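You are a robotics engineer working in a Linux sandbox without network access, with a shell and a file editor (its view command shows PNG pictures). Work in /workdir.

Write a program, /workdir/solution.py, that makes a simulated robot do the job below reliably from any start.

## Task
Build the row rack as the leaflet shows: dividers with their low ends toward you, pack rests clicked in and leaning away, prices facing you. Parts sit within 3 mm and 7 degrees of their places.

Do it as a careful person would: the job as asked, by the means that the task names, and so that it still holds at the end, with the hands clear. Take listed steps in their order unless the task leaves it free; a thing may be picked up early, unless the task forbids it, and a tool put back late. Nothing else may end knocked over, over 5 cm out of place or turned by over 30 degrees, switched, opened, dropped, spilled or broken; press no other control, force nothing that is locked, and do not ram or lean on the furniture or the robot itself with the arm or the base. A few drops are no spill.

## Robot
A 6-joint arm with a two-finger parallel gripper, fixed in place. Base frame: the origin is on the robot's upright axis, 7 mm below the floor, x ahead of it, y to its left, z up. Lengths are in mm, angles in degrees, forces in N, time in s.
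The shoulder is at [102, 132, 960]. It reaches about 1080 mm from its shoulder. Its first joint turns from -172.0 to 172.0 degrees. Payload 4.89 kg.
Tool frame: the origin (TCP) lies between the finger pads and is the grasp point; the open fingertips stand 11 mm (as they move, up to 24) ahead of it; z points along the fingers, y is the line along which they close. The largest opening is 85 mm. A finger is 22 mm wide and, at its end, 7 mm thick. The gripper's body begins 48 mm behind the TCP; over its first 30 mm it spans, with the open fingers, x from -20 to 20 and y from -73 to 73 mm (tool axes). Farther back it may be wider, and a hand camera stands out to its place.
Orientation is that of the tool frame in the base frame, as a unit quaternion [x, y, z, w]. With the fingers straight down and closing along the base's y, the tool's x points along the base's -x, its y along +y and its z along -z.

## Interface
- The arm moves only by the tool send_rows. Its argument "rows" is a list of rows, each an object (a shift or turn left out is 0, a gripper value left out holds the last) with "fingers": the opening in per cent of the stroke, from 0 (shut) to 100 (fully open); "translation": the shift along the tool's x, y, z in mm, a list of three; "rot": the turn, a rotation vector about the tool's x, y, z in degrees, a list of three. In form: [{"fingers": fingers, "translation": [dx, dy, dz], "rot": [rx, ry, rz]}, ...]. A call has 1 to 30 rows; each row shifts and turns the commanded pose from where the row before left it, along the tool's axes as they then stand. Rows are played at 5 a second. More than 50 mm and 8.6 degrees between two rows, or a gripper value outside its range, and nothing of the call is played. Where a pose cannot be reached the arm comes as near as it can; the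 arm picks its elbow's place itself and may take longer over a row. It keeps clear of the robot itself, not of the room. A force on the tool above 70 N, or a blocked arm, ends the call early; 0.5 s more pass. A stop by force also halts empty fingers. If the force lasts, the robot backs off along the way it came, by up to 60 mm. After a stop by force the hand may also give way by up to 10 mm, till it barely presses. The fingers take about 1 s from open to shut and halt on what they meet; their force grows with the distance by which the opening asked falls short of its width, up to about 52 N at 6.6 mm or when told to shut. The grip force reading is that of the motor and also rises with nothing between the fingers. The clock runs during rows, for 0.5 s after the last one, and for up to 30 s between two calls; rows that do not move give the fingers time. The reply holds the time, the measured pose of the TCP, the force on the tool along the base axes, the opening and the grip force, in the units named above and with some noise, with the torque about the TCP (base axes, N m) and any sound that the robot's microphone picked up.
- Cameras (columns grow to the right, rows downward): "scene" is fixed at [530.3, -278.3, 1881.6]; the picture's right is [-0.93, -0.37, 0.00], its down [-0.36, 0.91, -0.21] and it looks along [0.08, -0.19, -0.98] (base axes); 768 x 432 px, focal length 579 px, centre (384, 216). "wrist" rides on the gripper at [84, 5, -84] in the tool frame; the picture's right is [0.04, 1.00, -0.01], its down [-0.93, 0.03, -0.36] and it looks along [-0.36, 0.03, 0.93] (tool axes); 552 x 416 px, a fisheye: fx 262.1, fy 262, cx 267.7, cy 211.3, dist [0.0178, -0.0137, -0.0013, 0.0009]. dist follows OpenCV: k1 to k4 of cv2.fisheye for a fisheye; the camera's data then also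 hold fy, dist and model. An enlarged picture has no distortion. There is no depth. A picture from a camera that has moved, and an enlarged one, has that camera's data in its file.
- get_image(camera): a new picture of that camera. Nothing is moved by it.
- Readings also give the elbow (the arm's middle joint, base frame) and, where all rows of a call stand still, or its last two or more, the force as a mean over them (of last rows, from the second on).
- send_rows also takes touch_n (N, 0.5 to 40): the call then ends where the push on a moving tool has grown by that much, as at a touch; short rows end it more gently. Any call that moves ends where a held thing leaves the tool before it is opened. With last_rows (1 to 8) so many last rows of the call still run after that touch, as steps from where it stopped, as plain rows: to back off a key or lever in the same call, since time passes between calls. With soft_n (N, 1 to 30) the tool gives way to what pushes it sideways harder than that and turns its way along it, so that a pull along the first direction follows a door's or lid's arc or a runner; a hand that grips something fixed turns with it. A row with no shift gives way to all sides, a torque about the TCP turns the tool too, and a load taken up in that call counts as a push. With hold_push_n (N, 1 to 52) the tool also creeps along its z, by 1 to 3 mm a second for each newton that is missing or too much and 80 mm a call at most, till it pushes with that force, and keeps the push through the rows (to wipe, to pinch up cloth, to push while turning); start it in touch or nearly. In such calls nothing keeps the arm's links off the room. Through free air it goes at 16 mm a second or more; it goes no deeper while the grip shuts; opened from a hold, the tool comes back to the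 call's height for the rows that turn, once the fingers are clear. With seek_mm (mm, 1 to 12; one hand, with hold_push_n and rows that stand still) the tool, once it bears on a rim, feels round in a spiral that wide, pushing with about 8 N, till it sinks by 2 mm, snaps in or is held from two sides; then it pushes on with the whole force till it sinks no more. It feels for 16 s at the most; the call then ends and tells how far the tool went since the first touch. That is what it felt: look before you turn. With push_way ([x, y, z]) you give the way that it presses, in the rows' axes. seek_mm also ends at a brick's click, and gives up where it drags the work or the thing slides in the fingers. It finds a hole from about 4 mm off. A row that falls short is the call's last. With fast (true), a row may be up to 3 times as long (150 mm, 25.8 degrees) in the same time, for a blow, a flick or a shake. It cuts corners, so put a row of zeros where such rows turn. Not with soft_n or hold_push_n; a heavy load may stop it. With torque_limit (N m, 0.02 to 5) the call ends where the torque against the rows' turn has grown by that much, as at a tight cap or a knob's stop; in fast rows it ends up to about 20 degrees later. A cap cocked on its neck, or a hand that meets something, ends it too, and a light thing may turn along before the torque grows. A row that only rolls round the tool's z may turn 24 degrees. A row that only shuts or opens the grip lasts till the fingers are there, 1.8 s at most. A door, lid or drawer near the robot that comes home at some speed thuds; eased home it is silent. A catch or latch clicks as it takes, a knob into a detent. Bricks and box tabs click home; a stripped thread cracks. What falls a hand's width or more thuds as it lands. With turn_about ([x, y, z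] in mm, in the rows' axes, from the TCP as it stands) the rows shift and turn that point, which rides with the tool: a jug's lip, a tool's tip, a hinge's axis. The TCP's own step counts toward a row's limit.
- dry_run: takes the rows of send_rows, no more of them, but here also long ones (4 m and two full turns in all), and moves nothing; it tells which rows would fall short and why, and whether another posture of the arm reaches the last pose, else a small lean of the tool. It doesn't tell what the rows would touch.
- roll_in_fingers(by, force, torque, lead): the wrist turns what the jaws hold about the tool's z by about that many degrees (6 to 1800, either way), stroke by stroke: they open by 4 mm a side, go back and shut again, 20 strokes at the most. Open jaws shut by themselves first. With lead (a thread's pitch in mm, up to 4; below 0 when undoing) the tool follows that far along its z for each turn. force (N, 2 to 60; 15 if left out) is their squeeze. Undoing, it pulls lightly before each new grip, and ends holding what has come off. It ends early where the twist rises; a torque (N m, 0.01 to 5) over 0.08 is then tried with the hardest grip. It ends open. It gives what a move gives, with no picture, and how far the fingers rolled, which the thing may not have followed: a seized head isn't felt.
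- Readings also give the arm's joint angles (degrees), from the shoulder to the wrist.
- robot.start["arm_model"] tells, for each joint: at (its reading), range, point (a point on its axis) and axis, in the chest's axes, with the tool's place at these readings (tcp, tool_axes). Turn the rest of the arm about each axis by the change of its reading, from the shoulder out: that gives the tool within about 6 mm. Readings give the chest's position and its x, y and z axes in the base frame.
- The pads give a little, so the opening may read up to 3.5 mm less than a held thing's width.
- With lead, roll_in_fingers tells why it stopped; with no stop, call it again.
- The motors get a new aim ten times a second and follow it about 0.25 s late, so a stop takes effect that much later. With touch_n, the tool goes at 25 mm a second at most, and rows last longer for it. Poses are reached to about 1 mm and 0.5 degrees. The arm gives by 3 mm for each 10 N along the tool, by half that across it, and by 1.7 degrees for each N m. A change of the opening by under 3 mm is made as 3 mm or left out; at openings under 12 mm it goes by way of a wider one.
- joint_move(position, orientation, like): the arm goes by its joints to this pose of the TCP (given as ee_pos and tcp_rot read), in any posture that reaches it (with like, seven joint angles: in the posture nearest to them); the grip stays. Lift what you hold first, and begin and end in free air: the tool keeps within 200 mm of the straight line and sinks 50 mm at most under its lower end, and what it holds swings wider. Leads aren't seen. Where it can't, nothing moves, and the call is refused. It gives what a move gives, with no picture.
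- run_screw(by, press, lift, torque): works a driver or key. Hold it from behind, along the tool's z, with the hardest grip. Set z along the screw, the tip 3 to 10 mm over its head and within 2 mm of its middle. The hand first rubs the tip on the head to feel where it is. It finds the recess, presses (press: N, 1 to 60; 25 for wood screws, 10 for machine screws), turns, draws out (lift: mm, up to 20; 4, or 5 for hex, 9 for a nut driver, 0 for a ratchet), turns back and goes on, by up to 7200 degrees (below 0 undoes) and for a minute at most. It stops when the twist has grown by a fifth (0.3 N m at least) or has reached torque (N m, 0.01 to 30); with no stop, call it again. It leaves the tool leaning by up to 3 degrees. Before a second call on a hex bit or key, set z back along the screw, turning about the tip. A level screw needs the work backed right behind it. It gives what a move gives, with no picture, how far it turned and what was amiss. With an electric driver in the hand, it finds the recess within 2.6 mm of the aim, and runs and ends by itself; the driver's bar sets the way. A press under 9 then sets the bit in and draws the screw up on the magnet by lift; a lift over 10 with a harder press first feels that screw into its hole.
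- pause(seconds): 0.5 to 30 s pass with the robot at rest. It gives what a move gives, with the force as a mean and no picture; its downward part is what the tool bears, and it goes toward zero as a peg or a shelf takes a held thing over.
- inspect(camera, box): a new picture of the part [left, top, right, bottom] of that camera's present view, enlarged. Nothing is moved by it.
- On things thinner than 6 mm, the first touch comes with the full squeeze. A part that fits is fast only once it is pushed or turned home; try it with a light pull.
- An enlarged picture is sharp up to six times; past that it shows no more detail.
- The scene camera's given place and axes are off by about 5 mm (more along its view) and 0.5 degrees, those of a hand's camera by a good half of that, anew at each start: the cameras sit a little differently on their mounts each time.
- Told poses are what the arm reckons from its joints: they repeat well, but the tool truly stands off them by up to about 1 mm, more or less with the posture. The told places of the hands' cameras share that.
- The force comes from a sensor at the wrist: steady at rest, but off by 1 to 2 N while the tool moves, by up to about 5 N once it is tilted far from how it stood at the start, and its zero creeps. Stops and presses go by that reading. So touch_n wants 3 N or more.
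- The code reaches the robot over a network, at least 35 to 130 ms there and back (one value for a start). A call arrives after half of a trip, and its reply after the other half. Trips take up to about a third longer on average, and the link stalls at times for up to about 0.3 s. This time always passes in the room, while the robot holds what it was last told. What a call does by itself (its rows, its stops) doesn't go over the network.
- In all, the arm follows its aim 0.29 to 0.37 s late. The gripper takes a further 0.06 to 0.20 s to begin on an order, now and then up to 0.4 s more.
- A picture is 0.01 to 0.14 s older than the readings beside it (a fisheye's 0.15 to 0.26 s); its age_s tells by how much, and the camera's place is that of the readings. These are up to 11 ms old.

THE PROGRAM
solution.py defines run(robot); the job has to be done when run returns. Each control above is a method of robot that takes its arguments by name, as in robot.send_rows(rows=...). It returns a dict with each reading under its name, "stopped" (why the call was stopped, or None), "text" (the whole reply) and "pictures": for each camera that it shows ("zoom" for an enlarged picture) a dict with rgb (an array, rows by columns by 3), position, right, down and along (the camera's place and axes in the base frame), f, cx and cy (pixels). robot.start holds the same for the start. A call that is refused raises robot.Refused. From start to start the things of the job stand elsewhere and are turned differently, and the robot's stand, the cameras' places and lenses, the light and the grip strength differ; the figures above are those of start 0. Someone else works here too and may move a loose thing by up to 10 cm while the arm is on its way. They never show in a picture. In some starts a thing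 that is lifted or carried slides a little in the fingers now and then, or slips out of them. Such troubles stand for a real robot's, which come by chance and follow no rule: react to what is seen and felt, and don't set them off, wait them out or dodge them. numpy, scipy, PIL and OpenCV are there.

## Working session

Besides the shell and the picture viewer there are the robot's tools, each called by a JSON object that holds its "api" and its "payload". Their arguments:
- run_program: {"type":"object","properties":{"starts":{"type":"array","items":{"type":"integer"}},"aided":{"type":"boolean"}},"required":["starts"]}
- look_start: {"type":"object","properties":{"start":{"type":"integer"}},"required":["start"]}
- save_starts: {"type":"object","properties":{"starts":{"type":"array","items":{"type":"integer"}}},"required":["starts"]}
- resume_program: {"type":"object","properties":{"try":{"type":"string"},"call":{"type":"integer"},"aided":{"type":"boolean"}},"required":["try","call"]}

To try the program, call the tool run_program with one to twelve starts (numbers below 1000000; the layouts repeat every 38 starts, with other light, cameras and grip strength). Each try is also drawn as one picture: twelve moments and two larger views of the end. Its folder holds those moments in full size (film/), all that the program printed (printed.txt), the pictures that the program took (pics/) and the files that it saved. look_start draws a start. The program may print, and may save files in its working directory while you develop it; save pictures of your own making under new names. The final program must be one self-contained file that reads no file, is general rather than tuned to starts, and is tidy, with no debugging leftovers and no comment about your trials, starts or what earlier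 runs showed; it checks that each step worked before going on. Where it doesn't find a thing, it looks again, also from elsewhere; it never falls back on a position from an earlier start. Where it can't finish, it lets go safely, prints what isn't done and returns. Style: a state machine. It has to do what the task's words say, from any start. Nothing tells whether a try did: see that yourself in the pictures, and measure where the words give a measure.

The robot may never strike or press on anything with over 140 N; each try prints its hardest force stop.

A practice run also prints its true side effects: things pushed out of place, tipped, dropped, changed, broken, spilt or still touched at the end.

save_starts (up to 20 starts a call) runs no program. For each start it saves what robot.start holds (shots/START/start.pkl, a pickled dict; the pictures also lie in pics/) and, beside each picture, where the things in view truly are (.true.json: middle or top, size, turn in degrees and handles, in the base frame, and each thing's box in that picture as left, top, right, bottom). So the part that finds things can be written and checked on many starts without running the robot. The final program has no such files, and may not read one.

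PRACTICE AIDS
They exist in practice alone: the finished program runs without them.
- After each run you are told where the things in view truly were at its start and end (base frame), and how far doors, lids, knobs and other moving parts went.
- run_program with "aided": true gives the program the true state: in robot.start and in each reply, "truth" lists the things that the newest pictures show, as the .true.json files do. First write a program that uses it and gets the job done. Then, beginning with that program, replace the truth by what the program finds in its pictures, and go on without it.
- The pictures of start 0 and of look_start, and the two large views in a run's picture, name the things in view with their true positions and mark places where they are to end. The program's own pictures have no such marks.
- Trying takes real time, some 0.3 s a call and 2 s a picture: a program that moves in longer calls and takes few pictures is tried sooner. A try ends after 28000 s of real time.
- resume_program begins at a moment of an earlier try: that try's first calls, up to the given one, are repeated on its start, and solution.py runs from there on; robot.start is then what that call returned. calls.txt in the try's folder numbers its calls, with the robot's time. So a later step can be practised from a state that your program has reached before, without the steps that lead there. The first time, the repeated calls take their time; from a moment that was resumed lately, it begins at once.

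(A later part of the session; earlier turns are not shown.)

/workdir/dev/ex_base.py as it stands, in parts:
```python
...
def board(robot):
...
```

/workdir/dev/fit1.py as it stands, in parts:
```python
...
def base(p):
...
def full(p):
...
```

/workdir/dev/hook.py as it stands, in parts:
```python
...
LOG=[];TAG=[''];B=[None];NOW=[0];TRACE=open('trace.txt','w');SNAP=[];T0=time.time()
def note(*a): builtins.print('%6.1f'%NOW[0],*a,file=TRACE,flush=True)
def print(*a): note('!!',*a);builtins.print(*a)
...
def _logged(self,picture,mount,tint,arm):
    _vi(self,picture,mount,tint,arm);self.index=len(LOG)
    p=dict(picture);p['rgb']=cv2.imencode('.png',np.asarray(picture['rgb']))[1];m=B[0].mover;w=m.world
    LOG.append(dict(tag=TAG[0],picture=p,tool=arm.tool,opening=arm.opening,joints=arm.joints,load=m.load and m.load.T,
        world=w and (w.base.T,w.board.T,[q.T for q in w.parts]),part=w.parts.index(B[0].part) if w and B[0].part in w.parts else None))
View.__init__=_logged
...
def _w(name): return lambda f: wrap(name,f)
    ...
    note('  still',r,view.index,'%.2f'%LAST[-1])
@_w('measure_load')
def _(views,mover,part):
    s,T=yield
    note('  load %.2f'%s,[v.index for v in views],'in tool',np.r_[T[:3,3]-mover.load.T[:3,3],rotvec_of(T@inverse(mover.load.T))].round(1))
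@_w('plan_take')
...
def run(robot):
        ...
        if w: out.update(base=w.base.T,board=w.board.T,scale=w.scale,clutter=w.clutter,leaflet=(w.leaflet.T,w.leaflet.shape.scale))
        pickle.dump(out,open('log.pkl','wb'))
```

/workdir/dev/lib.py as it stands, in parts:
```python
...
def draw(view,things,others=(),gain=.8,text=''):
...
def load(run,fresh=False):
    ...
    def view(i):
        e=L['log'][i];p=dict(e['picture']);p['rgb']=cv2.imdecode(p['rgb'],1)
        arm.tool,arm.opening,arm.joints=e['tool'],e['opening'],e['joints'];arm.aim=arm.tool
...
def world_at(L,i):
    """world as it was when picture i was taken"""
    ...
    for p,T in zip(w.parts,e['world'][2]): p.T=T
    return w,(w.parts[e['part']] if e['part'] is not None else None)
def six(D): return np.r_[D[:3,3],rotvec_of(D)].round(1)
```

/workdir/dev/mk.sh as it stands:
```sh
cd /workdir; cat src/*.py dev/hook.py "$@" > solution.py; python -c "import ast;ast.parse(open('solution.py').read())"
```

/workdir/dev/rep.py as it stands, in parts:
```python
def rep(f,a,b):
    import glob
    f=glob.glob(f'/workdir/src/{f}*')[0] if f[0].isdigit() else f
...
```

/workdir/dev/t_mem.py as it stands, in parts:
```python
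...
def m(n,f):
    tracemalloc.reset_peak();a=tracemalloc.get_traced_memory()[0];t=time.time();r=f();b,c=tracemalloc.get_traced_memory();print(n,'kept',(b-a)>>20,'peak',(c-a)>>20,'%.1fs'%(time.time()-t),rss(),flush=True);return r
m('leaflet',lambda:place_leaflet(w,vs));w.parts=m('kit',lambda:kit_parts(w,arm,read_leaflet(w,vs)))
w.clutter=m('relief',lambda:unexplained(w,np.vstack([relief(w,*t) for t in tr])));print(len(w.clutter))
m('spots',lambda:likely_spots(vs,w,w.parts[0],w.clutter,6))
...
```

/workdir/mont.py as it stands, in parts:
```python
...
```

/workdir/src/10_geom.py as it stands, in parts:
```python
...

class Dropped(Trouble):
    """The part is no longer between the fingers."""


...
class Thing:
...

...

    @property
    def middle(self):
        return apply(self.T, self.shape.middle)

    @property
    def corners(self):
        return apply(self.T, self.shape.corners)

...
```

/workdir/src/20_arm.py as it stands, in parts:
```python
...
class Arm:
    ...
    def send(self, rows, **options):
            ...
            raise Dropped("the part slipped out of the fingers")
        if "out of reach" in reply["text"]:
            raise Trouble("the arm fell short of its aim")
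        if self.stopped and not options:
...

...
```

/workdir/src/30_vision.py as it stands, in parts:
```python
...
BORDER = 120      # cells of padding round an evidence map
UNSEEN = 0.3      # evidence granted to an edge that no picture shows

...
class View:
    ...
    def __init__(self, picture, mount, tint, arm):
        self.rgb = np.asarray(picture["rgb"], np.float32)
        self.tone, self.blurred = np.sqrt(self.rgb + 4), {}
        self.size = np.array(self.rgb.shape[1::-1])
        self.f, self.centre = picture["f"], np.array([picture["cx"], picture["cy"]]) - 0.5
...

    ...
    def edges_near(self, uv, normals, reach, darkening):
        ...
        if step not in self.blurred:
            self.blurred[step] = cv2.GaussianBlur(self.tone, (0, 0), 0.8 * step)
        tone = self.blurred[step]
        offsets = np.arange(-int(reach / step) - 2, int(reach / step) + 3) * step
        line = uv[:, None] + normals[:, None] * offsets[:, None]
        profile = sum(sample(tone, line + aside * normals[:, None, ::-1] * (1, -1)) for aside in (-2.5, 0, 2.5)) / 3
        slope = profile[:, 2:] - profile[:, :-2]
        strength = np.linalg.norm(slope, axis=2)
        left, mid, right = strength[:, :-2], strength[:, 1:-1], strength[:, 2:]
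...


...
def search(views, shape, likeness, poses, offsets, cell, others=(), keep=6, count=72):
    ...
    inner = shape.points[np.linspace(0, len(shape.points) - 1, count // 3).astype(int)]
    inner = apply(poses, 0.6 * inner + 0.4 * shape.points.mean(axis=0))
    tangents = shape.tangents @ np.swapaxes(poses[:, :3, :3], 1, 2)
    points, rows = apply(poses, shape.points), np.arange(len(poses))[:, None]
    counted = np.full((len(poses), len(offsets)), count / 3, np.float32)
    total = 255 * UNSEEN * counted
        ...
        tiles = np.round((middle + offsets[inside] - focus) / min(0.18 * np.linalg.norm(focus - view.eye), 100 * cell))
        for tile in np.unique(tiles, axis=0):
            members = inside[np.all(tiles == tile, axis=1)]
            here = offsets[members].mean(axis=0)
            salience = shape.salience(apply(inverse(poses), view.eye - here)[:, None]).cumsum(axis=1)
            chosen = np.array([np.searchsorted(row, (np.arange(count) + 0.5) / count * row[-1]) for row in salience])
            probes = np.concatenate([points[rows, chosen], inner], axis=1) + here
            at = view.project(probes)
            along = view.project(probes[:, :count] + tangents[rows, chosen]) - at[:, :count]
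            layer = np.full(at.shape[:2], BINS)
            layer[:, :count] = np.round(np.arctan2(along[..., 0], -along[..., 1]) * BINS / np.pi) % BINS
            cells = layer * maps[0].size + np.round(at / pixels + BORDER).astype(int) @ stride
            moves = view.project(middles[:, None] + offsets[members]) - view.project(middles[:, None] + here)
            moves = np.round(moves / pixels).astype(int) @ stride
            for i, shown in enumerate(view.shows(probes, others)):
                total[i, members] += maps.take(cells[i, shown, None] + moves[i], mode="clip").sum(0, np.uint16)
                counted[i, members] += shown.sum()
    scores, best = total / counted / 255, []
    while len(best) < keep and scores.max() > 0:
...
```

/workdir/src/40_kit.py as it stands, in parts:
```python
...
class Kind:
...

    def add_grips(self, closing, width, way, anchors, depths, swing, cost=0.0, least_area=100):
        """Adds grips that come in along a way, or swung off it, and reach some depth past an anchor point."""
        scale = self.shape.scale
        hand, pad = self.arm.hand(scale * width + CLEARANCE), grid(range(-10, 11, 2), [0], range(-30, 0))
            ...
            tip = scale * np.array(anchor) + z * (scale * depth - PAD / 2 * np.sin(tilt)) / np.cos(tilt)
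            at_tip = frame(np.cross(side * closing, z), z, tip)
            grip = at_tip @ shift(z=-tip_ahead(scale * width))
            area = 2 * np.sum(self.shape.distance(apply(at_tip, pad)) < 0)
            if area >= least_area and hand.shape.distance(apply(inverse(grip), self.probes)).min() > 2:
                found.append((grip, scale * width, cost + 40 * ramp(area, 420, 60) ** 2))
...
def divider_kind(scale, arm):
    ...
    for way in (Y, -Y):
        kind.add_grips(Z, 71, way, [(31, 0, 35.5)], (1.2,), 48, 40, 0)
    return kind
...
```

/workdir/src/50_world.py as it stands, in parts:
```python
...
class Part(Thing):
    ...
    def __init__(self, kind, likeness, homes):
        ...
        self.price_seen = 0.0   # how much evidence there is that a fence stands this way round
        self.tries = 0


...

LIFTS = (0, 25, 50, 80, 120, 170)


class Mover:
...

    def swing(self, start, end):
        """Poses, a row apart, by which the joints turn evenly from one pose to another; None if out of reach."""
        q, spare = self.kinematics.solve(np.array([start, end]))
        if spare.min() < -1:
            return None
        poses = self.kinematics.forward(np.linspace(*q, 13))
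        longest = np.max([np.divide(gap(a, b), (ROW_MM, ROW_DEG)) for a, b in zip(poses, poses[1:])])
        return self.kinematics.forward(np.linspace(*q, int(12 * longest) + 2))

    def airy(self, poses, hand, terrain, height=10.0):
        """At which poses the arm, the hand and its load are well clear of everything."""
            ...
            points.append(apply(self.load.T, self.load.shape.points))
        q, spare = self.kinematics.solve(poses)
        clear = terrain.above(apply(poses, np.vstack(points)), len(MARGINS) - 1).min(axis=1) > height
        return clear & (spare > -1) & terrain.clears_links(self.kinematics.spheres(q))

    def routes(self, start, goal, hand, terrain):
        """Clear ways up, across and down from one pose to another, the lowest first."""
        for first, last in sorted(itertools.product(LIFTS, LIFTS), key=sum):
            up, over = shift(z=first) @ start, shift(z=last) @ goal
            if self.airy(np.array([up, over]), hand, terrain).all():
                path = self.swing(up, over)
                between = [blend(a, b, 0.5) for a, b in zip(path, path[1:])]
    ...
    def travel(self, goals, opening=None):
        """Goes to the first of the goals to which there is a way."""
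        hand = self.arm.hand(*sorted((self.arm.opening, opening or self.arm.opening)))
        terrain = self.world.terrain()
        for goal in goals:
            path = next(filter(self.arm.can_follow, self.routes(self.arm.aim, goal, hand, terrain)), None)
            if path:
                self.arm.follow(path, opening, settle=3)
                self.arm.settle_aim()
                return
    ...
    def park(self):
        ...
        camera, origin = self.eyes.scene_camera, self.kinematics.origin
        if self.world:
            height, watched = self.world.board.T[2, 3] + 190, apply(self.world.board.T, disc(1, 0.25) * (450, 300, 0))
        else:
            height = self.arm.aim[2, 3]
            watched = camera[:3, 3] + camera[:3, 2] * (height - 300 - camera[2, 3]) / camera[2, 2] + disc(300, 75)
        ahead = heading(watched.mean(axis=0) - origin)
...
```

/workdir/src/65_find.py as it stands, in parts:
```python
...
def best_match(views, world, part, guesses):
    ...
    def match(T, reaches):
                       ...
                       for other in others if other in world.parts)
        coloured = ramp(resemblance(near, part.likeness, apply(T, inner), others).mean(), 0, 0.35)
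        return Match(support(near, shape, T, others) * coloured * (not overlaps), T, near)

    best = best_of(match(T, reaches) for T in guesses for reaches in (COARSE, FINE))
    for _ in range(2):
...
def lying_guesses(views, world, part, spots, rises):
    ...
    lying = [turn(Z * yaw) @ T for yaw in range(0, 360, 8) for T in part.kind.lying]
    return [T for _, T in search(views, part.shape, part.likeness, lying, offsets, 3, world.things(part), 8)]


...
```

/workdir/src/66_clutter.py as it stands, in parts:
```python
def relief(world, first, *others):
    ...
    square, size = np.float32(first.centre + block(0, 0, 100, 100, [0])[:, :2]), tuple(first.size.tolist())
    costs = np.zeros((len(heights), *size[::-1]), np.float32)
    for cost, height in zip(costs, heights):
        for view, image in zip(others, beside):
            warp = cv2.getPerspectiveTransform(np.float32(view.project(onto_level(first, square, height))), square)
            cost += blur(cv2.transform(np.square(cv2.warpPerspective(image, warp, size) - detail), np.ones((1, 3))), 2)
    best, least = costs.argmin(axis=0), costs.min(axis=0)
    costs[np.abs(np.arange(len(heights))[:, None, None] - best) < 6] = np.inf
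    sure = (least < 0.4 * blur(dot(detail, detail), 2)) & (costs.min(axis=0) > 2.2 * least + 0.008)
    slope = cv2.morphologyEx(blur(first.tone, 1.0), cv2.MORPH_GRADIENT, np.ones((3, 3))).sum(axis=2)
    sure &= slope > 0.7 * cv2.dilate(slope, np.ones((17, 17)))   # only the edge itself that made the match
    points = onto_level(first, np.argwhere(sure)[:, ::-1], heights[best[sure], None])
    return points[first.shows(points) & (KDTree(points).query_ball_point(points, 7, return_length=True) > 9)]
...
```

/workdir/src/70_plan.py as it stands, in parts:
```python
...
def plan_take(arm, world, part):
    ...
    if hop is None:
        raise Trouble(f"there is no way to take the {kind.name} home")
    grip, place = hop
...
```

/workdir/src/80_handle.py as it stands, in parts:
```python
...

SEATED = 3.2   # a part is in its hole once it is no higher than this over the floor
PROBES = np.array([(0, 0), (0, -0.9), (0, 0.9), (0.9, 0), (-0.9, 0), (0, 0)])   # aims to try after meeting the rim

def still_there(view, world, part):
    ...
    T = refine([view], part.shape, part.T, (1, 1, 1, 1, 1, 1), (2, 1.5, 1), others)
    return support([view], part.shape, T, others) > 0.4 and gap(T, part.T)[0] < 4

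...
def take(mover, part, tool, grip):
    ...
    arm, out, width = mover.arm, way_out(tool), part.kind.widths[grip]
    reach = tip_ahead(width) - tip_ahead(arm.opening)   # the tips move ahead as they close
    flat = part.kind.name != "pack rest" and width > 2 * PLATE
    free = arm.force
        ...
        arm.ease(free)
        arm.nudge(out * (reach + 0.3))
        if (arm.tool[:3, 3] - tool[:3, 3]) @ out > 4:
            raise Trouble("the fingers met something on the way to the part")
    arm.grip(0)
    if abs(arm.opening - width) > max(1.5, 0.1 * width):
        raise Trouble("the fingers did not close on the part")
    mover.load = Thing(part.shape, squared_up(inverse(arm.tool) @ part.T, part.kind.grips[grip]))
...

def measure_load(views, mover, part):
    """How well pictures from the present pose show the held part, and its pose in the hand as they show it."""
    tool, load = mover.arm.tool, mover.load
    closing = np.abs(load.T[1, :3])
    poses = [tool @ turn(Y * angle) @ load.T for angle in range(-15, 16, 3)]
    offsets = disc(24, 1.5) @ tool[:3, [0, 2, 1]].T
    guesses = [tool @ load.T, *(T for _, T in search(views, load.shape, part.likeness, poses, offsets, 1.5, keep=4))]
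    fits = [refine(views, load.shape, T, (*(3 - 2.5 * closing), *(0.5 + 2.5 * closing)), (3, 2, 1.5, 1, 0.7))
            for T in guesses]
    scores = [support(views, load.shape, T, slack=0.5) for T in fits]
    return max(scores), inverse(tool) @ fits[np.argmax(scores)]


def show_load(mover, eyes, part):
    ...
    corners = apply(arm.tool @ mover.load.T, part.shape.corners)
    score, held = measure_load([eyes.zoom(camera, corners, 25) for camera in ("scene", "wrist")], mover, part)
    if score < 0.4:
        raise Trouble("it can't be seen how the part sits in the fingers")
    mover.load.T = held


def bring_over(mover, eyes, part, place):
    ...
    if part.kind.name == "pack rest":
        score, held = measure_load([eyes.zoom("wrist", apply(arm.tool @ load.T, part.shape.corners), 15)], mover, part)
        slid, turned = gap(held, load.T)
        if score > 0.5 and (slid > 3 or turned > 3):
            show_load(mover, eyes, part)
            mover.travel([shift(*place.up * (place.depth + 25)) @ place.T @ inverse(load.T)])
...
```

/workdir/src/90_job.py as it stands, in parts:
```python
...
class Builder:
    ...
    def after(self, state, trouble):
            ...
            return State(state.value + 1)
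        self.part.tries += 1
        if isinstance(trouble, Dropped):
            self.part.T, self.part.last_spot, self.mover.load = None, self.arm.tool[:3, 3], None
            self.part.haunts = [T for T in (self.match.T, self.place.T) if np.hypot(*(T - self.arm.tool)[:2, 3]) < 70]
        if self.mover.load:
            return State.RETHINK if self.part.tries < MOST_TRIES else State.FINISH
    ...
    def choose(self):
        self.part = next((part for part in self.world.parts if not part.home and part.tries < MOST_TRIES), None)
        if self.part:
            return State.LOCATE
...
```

View /tmp/m.png

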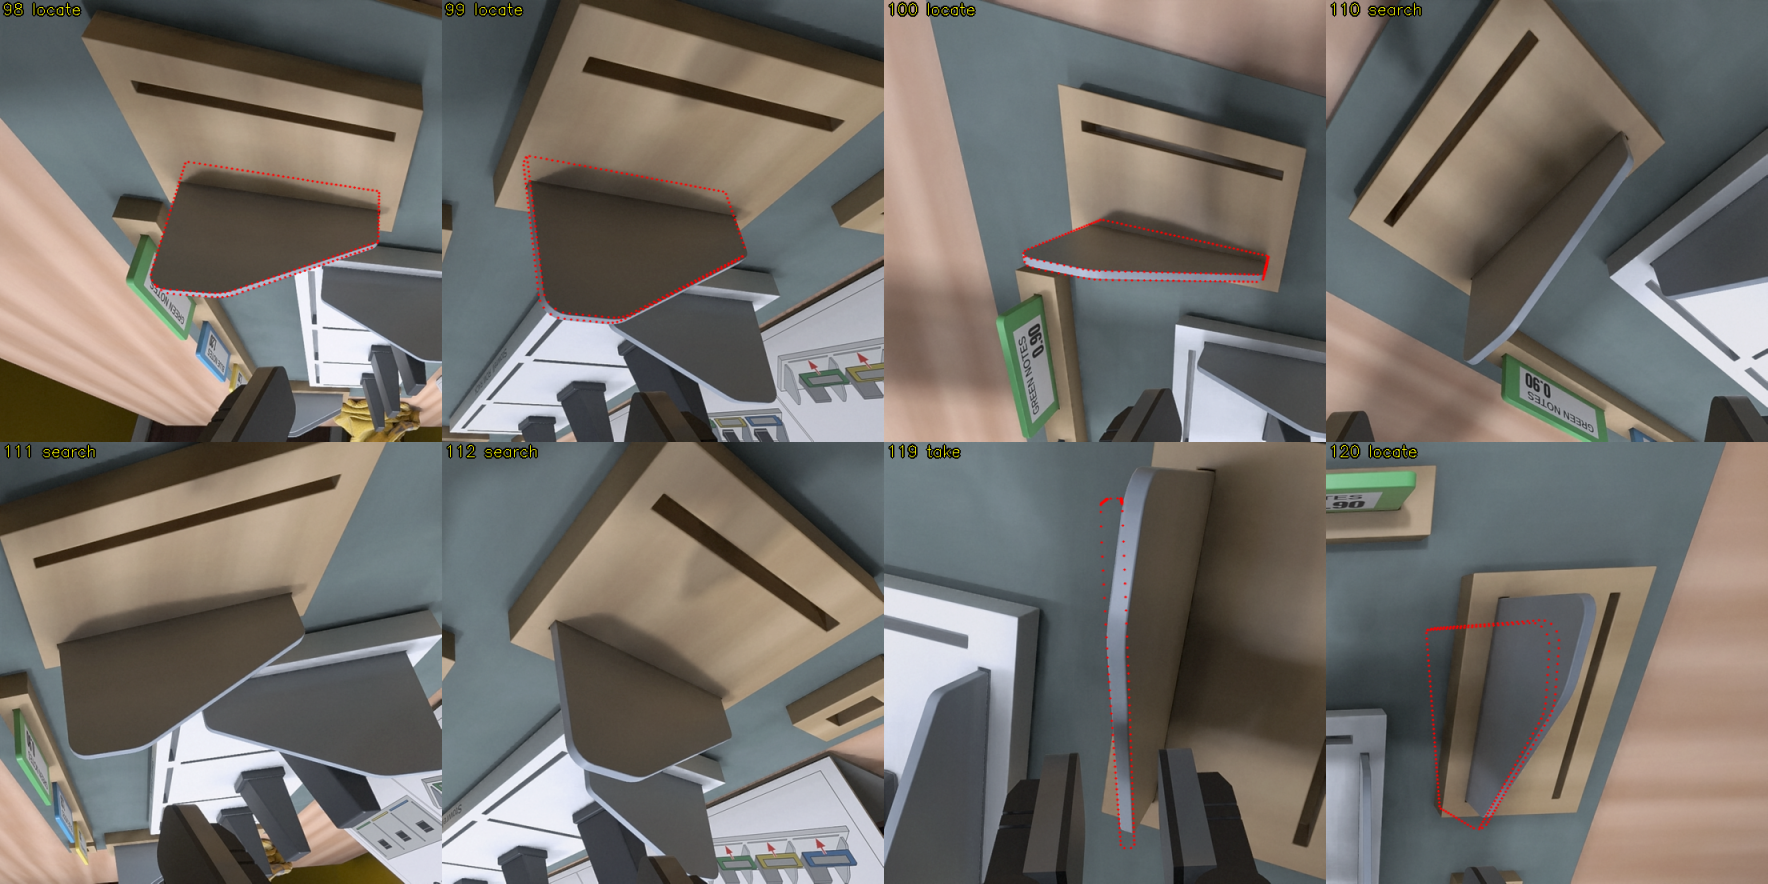

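```bash
cd /workdir && cp -r src /tmp/src_028 && cat > /tmp/e.py <<'E'
exec(open('dev/rep.py').read())
# ---- memory
rep('30','''        self.rgb = np.asarray(picture["rgb"], np.float32)
        self.tone, self.blurred = np.sqrt(self.rgb + 4), {}
''','''        self.rgb, self.blurred = np.asarray(picture["rgb"], np.uint8), {}
''')
rep('30','''    @property
    def camera(self):
        return self.told''','''    @property
    def tone(self):
        return np.sqrt(self.rgb.astype(np.float32) + 4)

    @property
    def camera(self):
        return self.told''')
rep('30','''            self.blurred[step] = cv2.GaussianBlur(self.tone, (0, 0), 0.8 * step)
''','''            self.blurred[step] = np.int16(GRADES * cv2.GaussianBlur(self.tone, (0, 0), 0.8 * step))
''')
rep('30','''for aside in (-2.5, 0, 2.5)) / 3
        slope = profile[:, 2:] - profile[:, :-2]
''','''for aside in (-2.5, 0, 2.5))
        slope = (profile[:, 2:] - profile[:, :-2]) / (3 * GRADES)
''')
rep('30','''UNSEEN = 0.3 ''','''GRADES = 500      # whole numbers to a unit of tone, in the blurred copies that are kept of a picture
UNSEEN = 0.3 ''')
rep('30','''    inner = apply(poses, 0.6 * inner + 0.4 * shape.points.mean(axis=0))
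    tangents = shape.tangents @ np.swapaxes(poses[:, :3, :3], 1, 2)
    points, rows = apply(poses, shape.points), np.arange(len(poses))[:, None]
''','''    inner = apply(poses, 0.6 * inner + 0.4 * shape.points.mean(axis=0))
    batches = np.array_split(np.arange(len(poses)), len(poses) // 64 + 1)
''')
rep('30','''        for tile in np.unique(tiles, axis=0):
            members = inside[np.all(tiles == tile, axis=1)]
            here = offsets[members].mean(axis=0)
            salience = shape.salience(apply(inverse(poses), view.eye - here)[:, None]).cumsum(axis=1)
            chosen = np.array([np.searchsorted(row, (np.arange(count) + 0.5) / count * row[-1]) for row in salience])
            probes = np.concatenate([points[rows, chosen], inner], axis=1) + here
            at = view.project(probes)
            along = view.project(probes[:, :count] + tangents[rows, chosen]) - at[:, :count]
''','''        groups = [inside[np.all(tiles == tile, axis=1)] for tile in np.unique(tiles, axis=0)]
        for members, batch in itertools.product(groups, batches):
            here = offsets[members].mean(axis=0)
            salience = shape.salience(apply(inverse(poses[batch]), view.eye - here)[:, None]).cumsum(axis=1)
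            chosen = np.array([np.searchsorted(row, (np.arange(count) + 0.5) / count * row[-1]) for row in salience])
            probes = np.concatenate([apply(poses[batch], shape.points[chosen]), inner[batch]], axis=1) + here
            at = view.project(probes)
            along = view.project(apply(poses[batch], (shape.points + shape.tangents)[chosen]) + here) - at[:, :count]
''')
rep('30','''            moves = view.project(middles[:, None] + offsets[members]) - view.project(middles[:, None] + here)
            moves = np.round(moves / pixels).astype(int) @ stride
            for i, shown in enumerate(view.shows(probes, others)):
                total[i, members] += maps.take(cells[i, shown, None] + moves[i], mode="clip").sum(0, np.uint16)
                counted[i, members] += shown.sum()
''','''            moves = view.project(middles[batch, None] + offsets[members]) - view.project(middles[batch, None] + here)
            moves = np.round(moves / pixels).astype(int) @ stride
            for i, shown in enumerate(view.shows(probes, others)):
                total[batch[i], members] += maps.take(cells[i, shown, None] + moves[i], mode="clip").sum(0, np.uint16)
                counted[batch[i], members] += shown.sum()
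''')
rep('65','''    return [T for _, T in search(views, part.shape, part.likeness, lying, offsets, 3, world.things(part), 8)]
''','''    hits = [hit for some in np.array_split(offsets, len(offsets) // 12000 + 1)
            for hit in search(views, part.shape, part.likeness, lying, some, 3, world.things(part), 8)]
    return [T for _, T in sorted(hits, key=lambda hit: -hit[0])[:8]]
''')
rep('66','''    costs = np.zeros((len(heights), *size[::-1]), np.float32)
    for cost, height in zip(costs, heights):
        for view, image in zip(others, beside):
            warp = cv2.getPerspectiveTransform(np.float32(view.project(onto_level(first, square, height))), square)
            cost += blur(cv2.transform(np.square(cv2.warpPerspective(image, warp, size) - detail), np.ones((1, 3))), 2)
    best, least = costs.argmin(axis=0), costs.min(axis=0)
    costs[np.abs(np.arange(len(heights))[:, None, None] - best) < 6] = np.inf
    sure = (least < 0.4 * blur(dot(detail, detail), 2)) & (costs.min(axis=0) > 2.2 * least + 0.008)
''','''    best, least, rival, below = np.full((4, *size[::-1]), np.inf, np.float32)
    recent = collections.deque()
    for height in heights:
        cost = 0
        for view, image in zip(others, beside):
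            warp = cv2.getPerspectiveTransform(np.float32(view.project(onto_level(first, square, height))), square)
            cost += cv2.transform(np.square(cv2.warpPerspective(image, warp, size) - detail), np.ones((1, 3)))
        cost = blur(cost, 2)
        recent.append(cost)
        if len(recent) > 6:   # the best height's rival is the best of those that are six steps or more off it
            below = np.minimum(below, recent.popleft())
        rival = np.where(cost < least, below, np.where(height - best > 17, np.minimum(rival, cost), rival))
        best[cost < least], least = height, np.minimum(least, cost)
    sure = (least < 0.4 * blur(dot(detail, detail), 2)) & (rival > 2.2 * least + 0.008)
''')
rep('66','heights[best[sure], None])','best[sure, None])')
# ---- colour
rep('65','''        coloured = ramp(resemblance(near, part.likeness, apply(T, inner), others).mean(), 0, 0.35)
''','''        coloured = ramp(resemblance(near, part.likeness, apply(T, inner), others).mean(), 0, 0.35)
        if part.kind.name != "fence":   # in the shade, grey takes on the colour of what is near
            coloured = max(coloured, 0.88)
''')
# ---- routes
rep('50','''LIFTS = (0, 25, 50, 80, 120, 170)
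''','''LIFTS = (0, 25, 50, 80, 120, 170)   # how far the hand may rise at the beginning and sink at the end of a way
ARCHES = (0, 6, 12)                 # by how many degrees the shoulder may raise the arm in between
''')
rep('50','''    def swing(self, start, end):
        """Poses, a row apart, by which the joints turn evenly from one pose to another; None if out of reach."""
        q, spare = self.kinematics.solve(np.array([start, end]))
        if spare.min() < -1:
            return None
        poses = self.kinematics.forward(np.linspace(*q, 13))
        longest = np.max([np.divide(gap(a, b), (ROW_MM, ROW_DEG)) for a, b in zip(poses, poses[1:])])
        return self.kinematics.forward(np.linspace(*q, int(12 * longest) + 2))

    def airy(self, poses, hand, terrain, height=10.0):''','''    def swing(self, start, end, arch=0):
        """Poses, a row apart, by which the joints turn evenly from one pose to another."""
        def path(count):
            raised = np.outer(np.sin(np.linspace(0, np.pi, count)), (0, arch, 0, arch, 0, 0))
            return self.kinematics.forward(np.linspace(*self.kinematics.solve(np.array([start, end]))[0], count) - raised)

        poses = path(13)
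        longest = np.max([np.divide(gap(a, b), (ROW_MM, ROW_DEG)) for a, b in zip(poses, poses[1:])])
        return list(path(int(12 * longest) + 2))

    def airy(self, poses, hand, terrain, height=10.0):''')
rep('50','''        q, spare = self.kinematics.solve(poses)
        clear = terrain.above(apply(poses, np.vstack(points)), len(MARGINS) - 1).min(axis=1) > height
        return clear & (spare > -1) & terrain.clears_links(self.kinematics.spheres(q))
''','''        q, spare = self.kinematics.solve(poses)
        clear = terrain.above(apply(poses, np.vstack(points)), len(MARGINS) - 1).min(axis=1) > height
        return clear & (spare > -1.5) & terrain.clears_links(self.kinematics.spheres(q))
''')
rep('50','''        for first, last in sorted(itertools.product(LIFTS, LIFTS), key=sum):
''','''        for arch, (first, last) in itertools.product(ARCHES, sorted(itertools.product(LIFTS, LIFTS), key=sum)):
''')
rep('50','path = self.swing(up, over)','path = self.swing(up, over, arch)')
rep('50','''        hand = self.arm.hand(*sorted((self.arm.opening, opening or self.arm.opening)))
        terrain = self.world.terrain()
        for goal in goals:
            path = next(filter(self.arm.can_follow, self.routes(self.arm.aim, goal, hand, terrain)), None)
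            if path:
''','''        hand = self.arm.hand(*sorted((self.arm.opening, opening or self.arm.opening)))
        terrain = self.world and self.world.terrain()
        for goal in goals:
            paths = self.routes(self.arm.aim, goal, hand, terrain) if terrain else [self.swing(self.arm.aim, goal)[1:]]
            path = next(filter(self.arm.can_follow, itertools.islice(paths, 12)), None)
            if path:
''')
rep('50','''        if self.world:
            self.travel(poses[order[:8]])
        else:
            self.arm.follow(list(self.swing(self.arm.aim, poses[order[0]])[1:]))
''','''        self.travel(poses[order])
''')
rep('20','''        if "out of reach" in reply["text"]:
            raise''','''        if "out of reach" in reply["text"] and "hold_push_n" not in options:
            raise''')
# ---- grips
rep('40','''    def add_grips(self, closing, width, way, anchors, depths, swing, cost=0.0, least_area=100):
        """Adds grips that come in along a way, or swung off it, and reach some depth past an anchor point."""
''','''    def add_grips(self, closing, width, way, anchors, depths, swing, cost=0.0, by_edges=False):
        """Adds grips that come in along a way, or swung off it, and reach some depth past an anchor point."""
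''')
rep('40','''            at_tip = frame(''','''            if by_edges:   # only the foremost corners of the pads touch the part
                tip = scale * np.array(anchor) + way * depth + np.cross(closing, z) * np.sign(angle) * PAD / 2
            at_tip = frame(''')
rep('40','if area >= least_area and','if (by_edges or area >= 100) and')
rep('40','[(31, 0, 35.5)], (1.2,), 48, 40, 0)','[(31, 0, 35.5)], (1.2,), 48, 40, True)')
rep('40','(1.2,), 48, 40, 0)','(1.2,), 48, 40, True)')
# ---- handling
rep('80','''SEATED = 3.2   # a part is in its hole once it is no higher than this over the floor
''','''SEATED = 5.5   # a part is in its hole once the hand is this near to where that would have it
''')
rep('80','others) > 0.4 and gap','others) > 0.58 and gap')
rep('80','''    reach = tip_ahead(width) - tip_ahead(arm.opening)   # the tips move ahead as they close
''','''    reach = (tip_ahead(arm.opening) - tip_ahead(width)) * (tool[:3, 2] @ out)   # the tips sink as they close
''')
rep('80','''        arm.nudge(out * (reach + 0.3))
''','''        arm.nudge(out * (reach - 0.4))
''')
rep('80','''    arm.grip(0)
    if abs(arm.opening - width) > max(1.5, 0.1 * width):
''','''    arm.grip(max(width - 12, 0))
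    if abs(arm.opening - width) > np.clip(0.17 * width, 1.5, 3.5):
''')
rep('80','''    """How well pictures from the present pose show the held part, and its pose in the hand as they show it."""
    tool, load = mover.arm.tool, mover.load
    closing = np.abs(load.T[1, :3])
    poses = [tool @ turn(Y * angle) @ load.T for angle in range(-15, 16, 3)]
    offsets = disc(24, 1.5) @ tool[:3, [0, 2, 1]].T
    guesses = [tool @ load.T, *(T for _, T in search(views, load.shape, part.likeness, poses, offsets, 1.5, keep=4))]
    fits = [refine(views, load.shape, T, (*(3 - 2.5 * closing), *(0.5 + 2.5 * closing)), (3, 2, 1.5, 1, 0.7))
            for T in guesses]
    scores = [support(views, load.shape, T, slack=0.5) for T in fits]
    return max(scores), inverse(tool) @ fits[np.argmax(scores)]
''','''    """The best of some guesses at the held part's pose in the hand, made exact within the play that the pads leave."""
    tool, shape, closing = mover.arm.tool, mover.load.shape, np.abs(mover.load.T[1, :3])
    sigma = (*(0.2 + slide * (1 - closing)), *(0.2 + swivel * closing))
    fits = [refine([view], shape, tool @ held, sigma, (2, 1.5, 1, 0.7)) for held in guesses]
    return best_of(Match(support([view], shape, T, slack=0.5), inverse(tool) @ T) for T in fits)


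def measure_load(view, mover, part):
    """Finds the held part's pose in the hand, in a picture from the present pose."""
    tool, load = mover.arm.tool, mover.load
    poses = [tool @ turn(Y * angle) @ load.T for angle in range(-15, 16, 3)]
    hits = search([view], load.shape, part.likeness, poses, disc(24, 1.5) @ tool[:3, [0, 2, 1]].T, 1.5, keep=4)
    return fit_load(view, mover, [load.T, *(inverse(tool) @ T for _, T in hits)], 3, 3)
''')
rep('80','def measure_load(views, mover, part):','def fit_load(view, mover, guesses, slide, swivel):')
rep('80','''    score, held = measure_load([eyes.zoom(camera, corners, 25) for camera in ("scene", "wrist")], mover, part)
    if score < 0.4:
        raise Trouble("it can't be seen how the part sits in the fingers")
    mover.load.T = held
''','''    from_afar = measure_load(eyes.zoom("scene", corners, 25), mover, part)
    if from_afar.score < 0.4:
        raise Trouble("it can't be seen how the part sits in the fingers")
    guesses = [shift(x) @ from_afar.T for x in (0, -1.5, 1.5)]   # the scene camera's own place is not exact
    mover.load.T = fit_load(eyes.zoom("wrist", corners, 25), mover, guesses, 1.5, 0).T
''')
rep('80','''        score, held = measure_load([eyes.zoom("wrist", apply(arm.tool @ load.T, part.shape.corners), 15)], mover, part)
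        slid, turned = gap(held, load.T)
        if score > 0.5 and (slid > 3 or turned > 3):
''','''        held = measure_load(eyes.zoom("wrist", apply(arm.tool @ load.T, part.shape.corners), 15), mover, part)
        if held.score > SEEN and max(gap(held.T, load.T)) > 3:
''')
rep('dev/hook.py','''@_w('measure_load')
def _(views,mover,part):
    s,T=yield
    note('  load %.2f'%s,[v.index for v in views],''','''@_w('fit_load')
def _(view,mover,*a):
    s,T,_=yield
    note('  load %.2f'%s,view.index,''')
rep('dev/hook.py',"            return r\n        return f\n","            if n=='dry_run' and 'fall short' in r['text']: note('     dry',r['text'][:200].replace('\\n',' '))\n            return r\n        return f\n")
E
python /tmp/e.py && cat > dev/t_load.py <<'E'
exec(open('/workdir/dev/lib.py').read())
ims=[]
for d in sorted(glob.glob('runs/%s*/log.pkl'%sys.argv[1])):
  if '028_start38015' in d: continue
  L=load(d[5:-8]);first=None
  for i,e in enumerate(L['log']):
    if e['load'] is None: first=None;continue
    if first is None: first=e['load'];n=0
    if np.linalg.norm(e['picture']['position']-e['tool'][:3,3])<200: continue
    w,p=world_at(L,i);vs=[L['view'](i),L['view'](i+1)];n+=1;m=Mover(L['arm'],L['eyes']);m.load=Thing(p.shape,first)
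    a=measure_load(vs[0],m,p);b=fit_load(vs[1],m,[shift(x)@a.T for x in (0,-1.5,1.5)],1.5,0)
    f=lambda T:np.r_[(apply(T,p.shape.middle)-apply(first,p.shape.middle)),rotvec_of(T@inverse(first))].round(1)
    print(d[9:-8],i,n,p.kind.name[0],'scene %.2f'%a.score,f(a.T),'joint %.2f'%b.score,f(b.T))
    ims.append(cv2.resize(draw(vs[1],[Thing(p.shape,e['tool']@b.T)],gain=.55,text='%s %d'%(d[14:-8],i)),(330,330)))
mont(ims,'/tmp/m.png',6)
E
python dev/t_load.py '02[68]'; python dev/t_mem.py
```

```text
start38003 123 1 p scene 0.89 [ 0.1 -0.   0.5  0.1 -0.5 -0. ] joint 0.91 [-0.7  0.1 -0.2  0.1 -0.5  0. ]
start38003 164 1 d scene 0.92 [-0.4 -0.  -3.3  0.   0.  -0.1] joint 0.89 [-0.3  0.  -3.7  0.1  0.  -0.1]
start38005 40 1 p scene 0.93 [-0.4  0.   1.2 -0.  -0.5 -0. ] joint 0.84 [-1.1 -0.   0.7 -0.  -0.5 -0.1]
start38005 94 1 p scene 0.90 [-0.7 -0.   1.3  0.  -0.7 -0.1] joint 0.80 [-1.5  0.1  0.7 -0.  -0.6 -0. ]
start38006 80 1 p scene 0.90 [3.1 0.  4.1 0.  1.8 0.1] joint 0.88 [3.8 0.1 2.8 0.  1.9 0. ]
start38006 88 1 p scene 0.92 [-2.  -0.   3.2  0.  -1.  -0. ] joint 0.86 [-0.7  0.1  3.8 -0.  -1.1 -0. ]
start38002 47 1 p scene 0.88 [-0.4 -0.   3.9  0.   0.2  0. ] joint 0.90 [-0.9  0.2  3.4 -0.   0.2  0. ]
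start38009 67 1 p scene 0.79 [ 2.1 -0.   4.   0.   1.4 -0.1] joint 0.86 [-0.4  0.   5.3  0.   1.3 -0.1]
start38009 78 1 p scene 0.86 [ 2.9 -0.   0.3  0.   2.5 -0.1] joint 0.82 [ 4.  -0.   1.7  0.   2.5 -0.1]
start38009 86 1 p scene 0.90 [ 1.2 -0.   0.8  0.  -0.8 -0. ] joint 0.86 [-0.8 -0.4  3.6  0.1 -0.8 -0.1]
start38009 88 2 p scene 0.89 [ 0.4  0.   3.9  0.  -2.  -0. ] joint 0.84 [-1.  -0.2  6.8  0.1 -2.1 -0.1]
start38009 92 3 p scene 0.89 [ 0.9  0.   4.6  0.  -2.  -0. ] joint 0.86 [-1.  -0.2  7.1  0.1 -2.1 -0. ]
start38009 96 4 p scene 0.89 [ 0.8 -0.   8.2  0.  -2.3 -0. ] joint 0.86 [-1.1 -0.1 10.5  0.  -2.4 -0. ]
start38009 100 5 p scene 0.90 [ 1.   0.   7.8  0.  -2.  -0. ] joint 0.86 [-0.8 -0.1 10.   0.  -2.1  0. ]
start38009 117 1 d scene 0.92 [-2.3  0.  -0.5 -0.1 -0.5 -0. ] joint 0.89 [-0.4 -0.3 -0.7 -0.1 -0.5 -0.2]
start38009 120 2 d scene 0.94 [ 2.5 -0.   4.7  0.1 -5.7  0. ] joint 0.84 [ 0.2 -0.1  4.8  0.  -5.7 -0.1]
start38009 123 3 d scene 0.92 [ 1.5 -0.   4.9  0.2 -8.8 -0. ] joint 0.85 [-1.   0.   5.3  0.1 -8.8 -0.1]
start38009 182 1 d scene 0.76 [ 2.5 -0.  -1.8  0.1  0.4 -0. ] joint 0.89 [ 0.6 -0.4 -2.6  0.3  0.4 -0.1]
start38009 185 2 d scene 0.84 [ 0.3 -0.  -0.3  0.1 -3.8  0. ] joint 0.90 [-1.8 -0.6 -1.5  0.3 -3.9 -0.2]
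start38014 52 1 p scene 0.88 [-0.5 -0.   0.3  0.  -0.   0. ] joint 0.89 [-0.2 -0.  -0.4 -0.  -0.1  0. ]
start38014 100 1 p scene 0.87 [-0.1 -0.1  0.6  0.1 -0.   0.2] joint 0.67 [-0.  -0.2 -0.2  0.2  0.   0.3]
start38021 110 1 p scene 0.95 [ 0.2 -0.   1.8 -0.  -0.9  0. ] joint 0.90 [ 0.9 -0.   0.1 -0.  -0.9 -0. ]
imports (94, 94) 2
log (158, 158)
views (191, 191)
leaflet kept 26 peak 32 0.3s (224, 224)
kit kept 0 peak 0 1.1s (225, 225)
relief kept 0 peak 36 3.0s (228, 258)
5281
spots kept 0 peak 3 0.1s (228, 258)
stock kept 9 peak 64 72.4s (259, 304)
plan kept 0 peak 36 1.5s (275, 304)
look kept 0 peak 31 0.2s (275, 304)
near kept 0 peak 1 0.0s (275, 304)
tumbled kept 0 peak 34 14.7s (275, 304)
lying kept 0 peak 51 1.8s (243, 304)
table kept 0 peak 78 95.4s (286, 337)
```

```bash
cd /workdir && cat > /tmp/e.py <<'E'
exec(open('dev/rep.py').read())
rep('dev/hook.py',"p=dict(picture);p['rgb']=cv2.imencode('.png',np.asarray(picture['rgb']))[1];","p=dict(picture);png=cv2.imencode('.png',np.asarray(picture['rgb']))[1];p['rgb']=(PICS.tell(),len(png));PICS.write(png.tobytes());PICS.flush();")
rep('dev/hook.py',"LOG=[];","PICS=open('pics.bin','wb');LOG=[];")
rep('dev/hook.py',"world=w and (w.base.T,w.board.T,[q.T for q in w.parts])","world=w and (w.base.T,w.board.T,[q.T for q in w.parts],w.clutter,[q.homes.index(q.home) if q.home else None for q in w.parts])")
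rep('dev/hook.py',"        pickle.dump(out","        import resource;note('peak MB',resource.getrusage(0).ru_maxrss//1024,'cpu',time.process_time())\n        pickle.dump(out")
rep('dev/lib.py',"p['rgb']=cv2.imdecode(p['rgb'],1)","p['rgb']=cv2.imdecode(np.fromfile(d+'/pics.bin','u1',p['rgb'][1],offset=p['rgb'][0]) if isinstance(p['rgb'],tuple) else p['rgb'],1)")
rep('dev/lib.py',"    return w,(w.parts","    if len(e['world'])>3:\n        w.clutter=e['world'][3]\n        for p,h in zip(w.parts,e['world'][4]): p.home=None if h is None else p.homes[h]\n    return w,(w.parts")
E
python /tmp/e.py; cat dev/t_stock.py; cat > /tmp/a.py <<'E'
exec(open('/workdir/dev/lib.py').read())
L=load('028_start38015',True);vs=L['tagged']('survey');it=iter(vs);eyes=L['eyes'];eyes.whole_scene=lambda:next(it);eyes.zoom=lambda *a:next(it);arm=L['arm']
m=Mover(L['arm'],eyes);m.look_at=lambda *a,**k:None
w,sv=survey(m,eyes,0);t=time.time()
st=L['tagged']('stock');tr=[st[i:i+3] for i in range(0,21,3)];vs=sv[1:]+st[0:21:3]+st[21:]
place_leaflet(w,vs);w.parts=kit_parts(w,arm,read_leaflet(w,vs));w.clutter=unexplained(w,np.vstack([relief(w,*t) for t in tr]));take_stock(vs,w);print(time.time()-t)
for p,idx in zip(w.parts,([35,36,37],[66,67,68])):
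    v=[L['view'](i) for i in idx];p=min(w.parts[:3],key=lambda p:np.linalg.norm(p.middle-v[0].eye));r=best_match(v,w,p,nearby_guesses(v,w,p,p.T));print(r.score,six(inverse(w.board.T)@r.T));p.T=r.T
w.clutter=unexplained(w,w.clutter)
for cl in (w.clutter,np.zeros((0,3))):
  c0=w.clutter;w.clutter=cl
  for p in w.parts:
    try: tool,g,pl=plan_take(arm,w,p);print(p.kind.name,six(inverse(w.board.T)@p.T),g,pl.local[:3,3])
    except Trouble as e: print(e,six(inverse(w.board.T)@p.T),np.isfinite(grip_costs(arm,w.terrain(p),p.kind,p.T,True)).sum())
  w.clutter=c0
h=w.terrain().levels[0];cv2.imwrite('/tmp/m.png',cv2.applyColorMap(np.clip((h.T[::-1]+30)*2,0,255).astype('u1'),cv2.COLORMAP_TURBO))
print(apply(inverse(w.board.T),arm.kinematics.origin))
E
python /tmp/a.py
```

```text
exec(open('/workdir/dev/lib.py').read())
_bm=best_match
def best_match(v,w,p,g):
    r=_bm(v,w,p,g);p.score=r[0];S.append(r[0]);return r
for d in sorted(glob.glob('runs/'+sys.argv[1])):
    L=load(d[5:]);w=World(L['base'],L['scale']);w.board.T=L['board'];k=w.scale;arm=L['arm'];S=[]
    if L['tagged']('stock'):
        st=L['tagged']('stock');tr=[st[i:i+3] for i in range(0,21,3)];vs=L['tagged']('survey')[2::2]+st[0:21:3]+st[21:];w.base.T,w.board.T=L['log'][st[0].index]['world'][:2]
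    else:
        vs=L['tagged']('survey','over','tile')[2:];st=L['tagged']('over','side');tr=[st[i:i+3] for i in range(0,21,3)]
    t0=time.time();place_leaflet(w,vs);w.parts=kit_parts(w,arm,read_leaflet(w,vs));w.clutter=unexplained(w,np.vstack([relief(w,*t) for t in tr]))
    take_stock(vs,w);TP=true_parts(L['s']);o=''
    for p in w.parts:
        if p.T is None: o+=' NONE(%.2f)'%getattr(p,'score',-1);continue
        if p.kind.name=='fence': turn_by_price(vs,w,p)
        g=min(gap(p.T@shift(*p.shape.middle),T@shift(*p.shape.middle)) for n,T in TP)
        if p.kind.name!='divider' or g[0]>3: o+=' %s%.2f(%.1f,%.0f)'%(p.kind.name[0],p.score,*g)+('%.1f'%p.price_seen if p.price_seen else '')
    print(d[-2:],np.array(S[7:-3]),o,'%.0fs'%(time.time()-t0))
    pickle.dump(([p.T for p in w.parts],w.leaflet.T,w.leaflet.shape.scale),open(d+'/stock.pkl','wb'))
39.64596509933472
0.9176584854520567 [-345.3   54.3   -7.4   66.6   83.2   72. ]
0.9206499595038762 [194.7  23.8   3.2  85.1  81.   57.3]
pack rest [-345.3   54.3   -7.4   66.6   83.2   72. ] 37 [-102.77   18.8   -10.16]
pack rest [ 290.7 -184.4    4.4   99.3   72.6   45.7] 18 [  13.17 -243.85   -6.12]
pack rest [194.7  23.8   3.2  85.1  81.   57.3] 218 [  13.17 -243.85   -6.12]
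divider [-262.6  -62.9  -13.6   -0.7    0.8  -90.2] 14 [-154.16    3.3   -10.16]
divider [-213.8  -63.1  -13.8   -0.5    0.3  -90. ] 14 [-154.16    3.3   -10.16]
divider [213.3 -63.2 -13.5  -0.    0.1 -90. ] 137 [154.16   3.3  -10.16]
divider [262.7 -63.5 -14.3   1.   -0.9 -89.3] 15 [154.16   3.3  -10.16]
fence [-121.4 -145.6  -14.3   -0.1    0.2   -0. ] 12 [-102.77  -52.58  -10.16]
fence [ 121.1 -145.3  -14.3    0.4    0.1   -0.1] 12 [  0.   -52.58 -10.16]
there is no way to take the fence home [   0.2 -146.6  -19.7   -2.2   -0.2   -0.1] 0
pack rest [-345.3   54.3   -7.4   66.6   83.2   72. ] 37 [-102.77   18.8   -10.16]
pack rest [ 290.7 -184.4    4.4   99.3   72.6   45.7] 105 [  0.    18.8  -10.16]
pack rest [194.7  23.8   3.2  85.1  81.   57.3] 218 [  13.17 -243.85   -6.12]
divider [-262.6  -62.9  -13.6   -0.7    0.8  -90.2] 14 [-154.16    3.3   -10.16]
divider [-213.8  -63.1  -13.8   -0.5    0.3  -90. ] 14 [-154.16    3.3   -10.16]
divider [213.3 -63.2 -13.5  -0.    0.1 -90. ] 137 [154.16   3.3  -10.16]
divider [262.7 -63.5 -14.3   1.   -0.9 -89.3] 15 [154.16   3.3  -10.16]
fence [-121.4 -145.6  -14.3   -0.1    0.2   -0. ] 12 [-102.77  -52.58  -10.16]
fence [ 121.1 -145.3  -14.3    0.4    0.1   -0.1] 12 [  0.   -52.58 -10.16]
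fence [   0.2 -146.6  -19.7   -2.2   -0.2   -0.1] 12 [102.77 -52.58 -10.16]
[ 244.85 -618.47  200.21]
```

View /tmp/m.png

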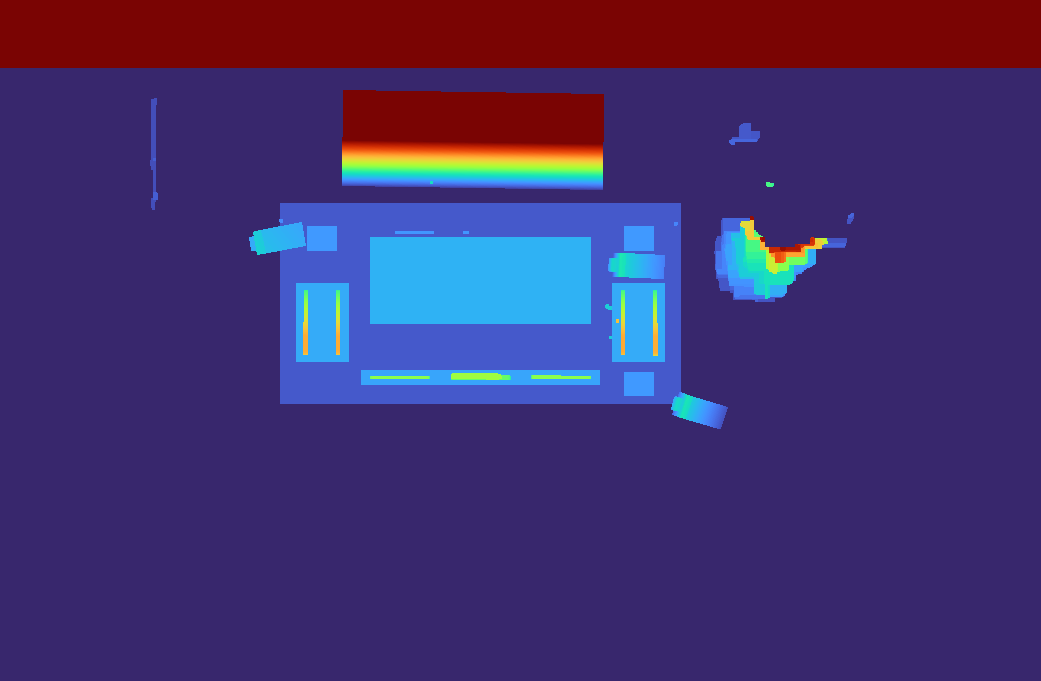

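```bash
cd /workdir && cat > /tmp/e.py <<'E'
exec(open('dev/rep.py').read())
rep('10','''class Dropped(Trouble):''','''class Blocked(Trouble):
    """No grip gets a part home from where it is."""


class Dropped(Trouble):''')
rep('70','raise Trouble(f"there is no way to take','raise Blocked(f"there is no way to take')
rep('50','''        self.tries = 0
''','''        self.tries = 0          # takes and mishaps
        self.blocked = 0        # how often no way was found to take it
''')
rep('90','''        self.part.tries += 1
''','''        self.part.tries += 1
        if isinstance(trouble, Blocked):   # what was mapped right beside the part may be the part itself
            off = self.part.shape.distance(apply(inverse(self.part.T), self.world.clutter))
            self.world.clutter, self.part.blocked = self.world.clutter[off > 20], self.part.blocked + 1
''')
rep('90','''        self.part = next((part for part in self.world.parts if not part.home and part.tries < MOST_TRIES), None)
''','''        left = [part for part in self.world.parts if not part.home and part.tries < MOST_TRIES and part.blocked < 5]
        steps = [part.kind for part in left]
        self.part = min(left, key=lambda part: (part.blocked > 2, steps.index(part.kind), part.blocked > 1), default=None)
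''')
E
python /tmp/e.py; sh dev/mk.sh; cat > dev/s.sh <<'E'
# summary of a run's traces
for d in /workdir/runs/$1*; do echo "== ${d##*/} $(grep -c 'took' $d/trace.txt) takes $(grep 'peak MB' $d/trace.txt)"; grep -E '!!|DROP|Error|dry' $d/trace.txt | cut -c1-130 | awk '{k=$0; sub(/^ *[0-9.]+/,"",k); if(k!=p) print; p=k}' | head -${2:-14}; done
E
```

```text
(no output)
```

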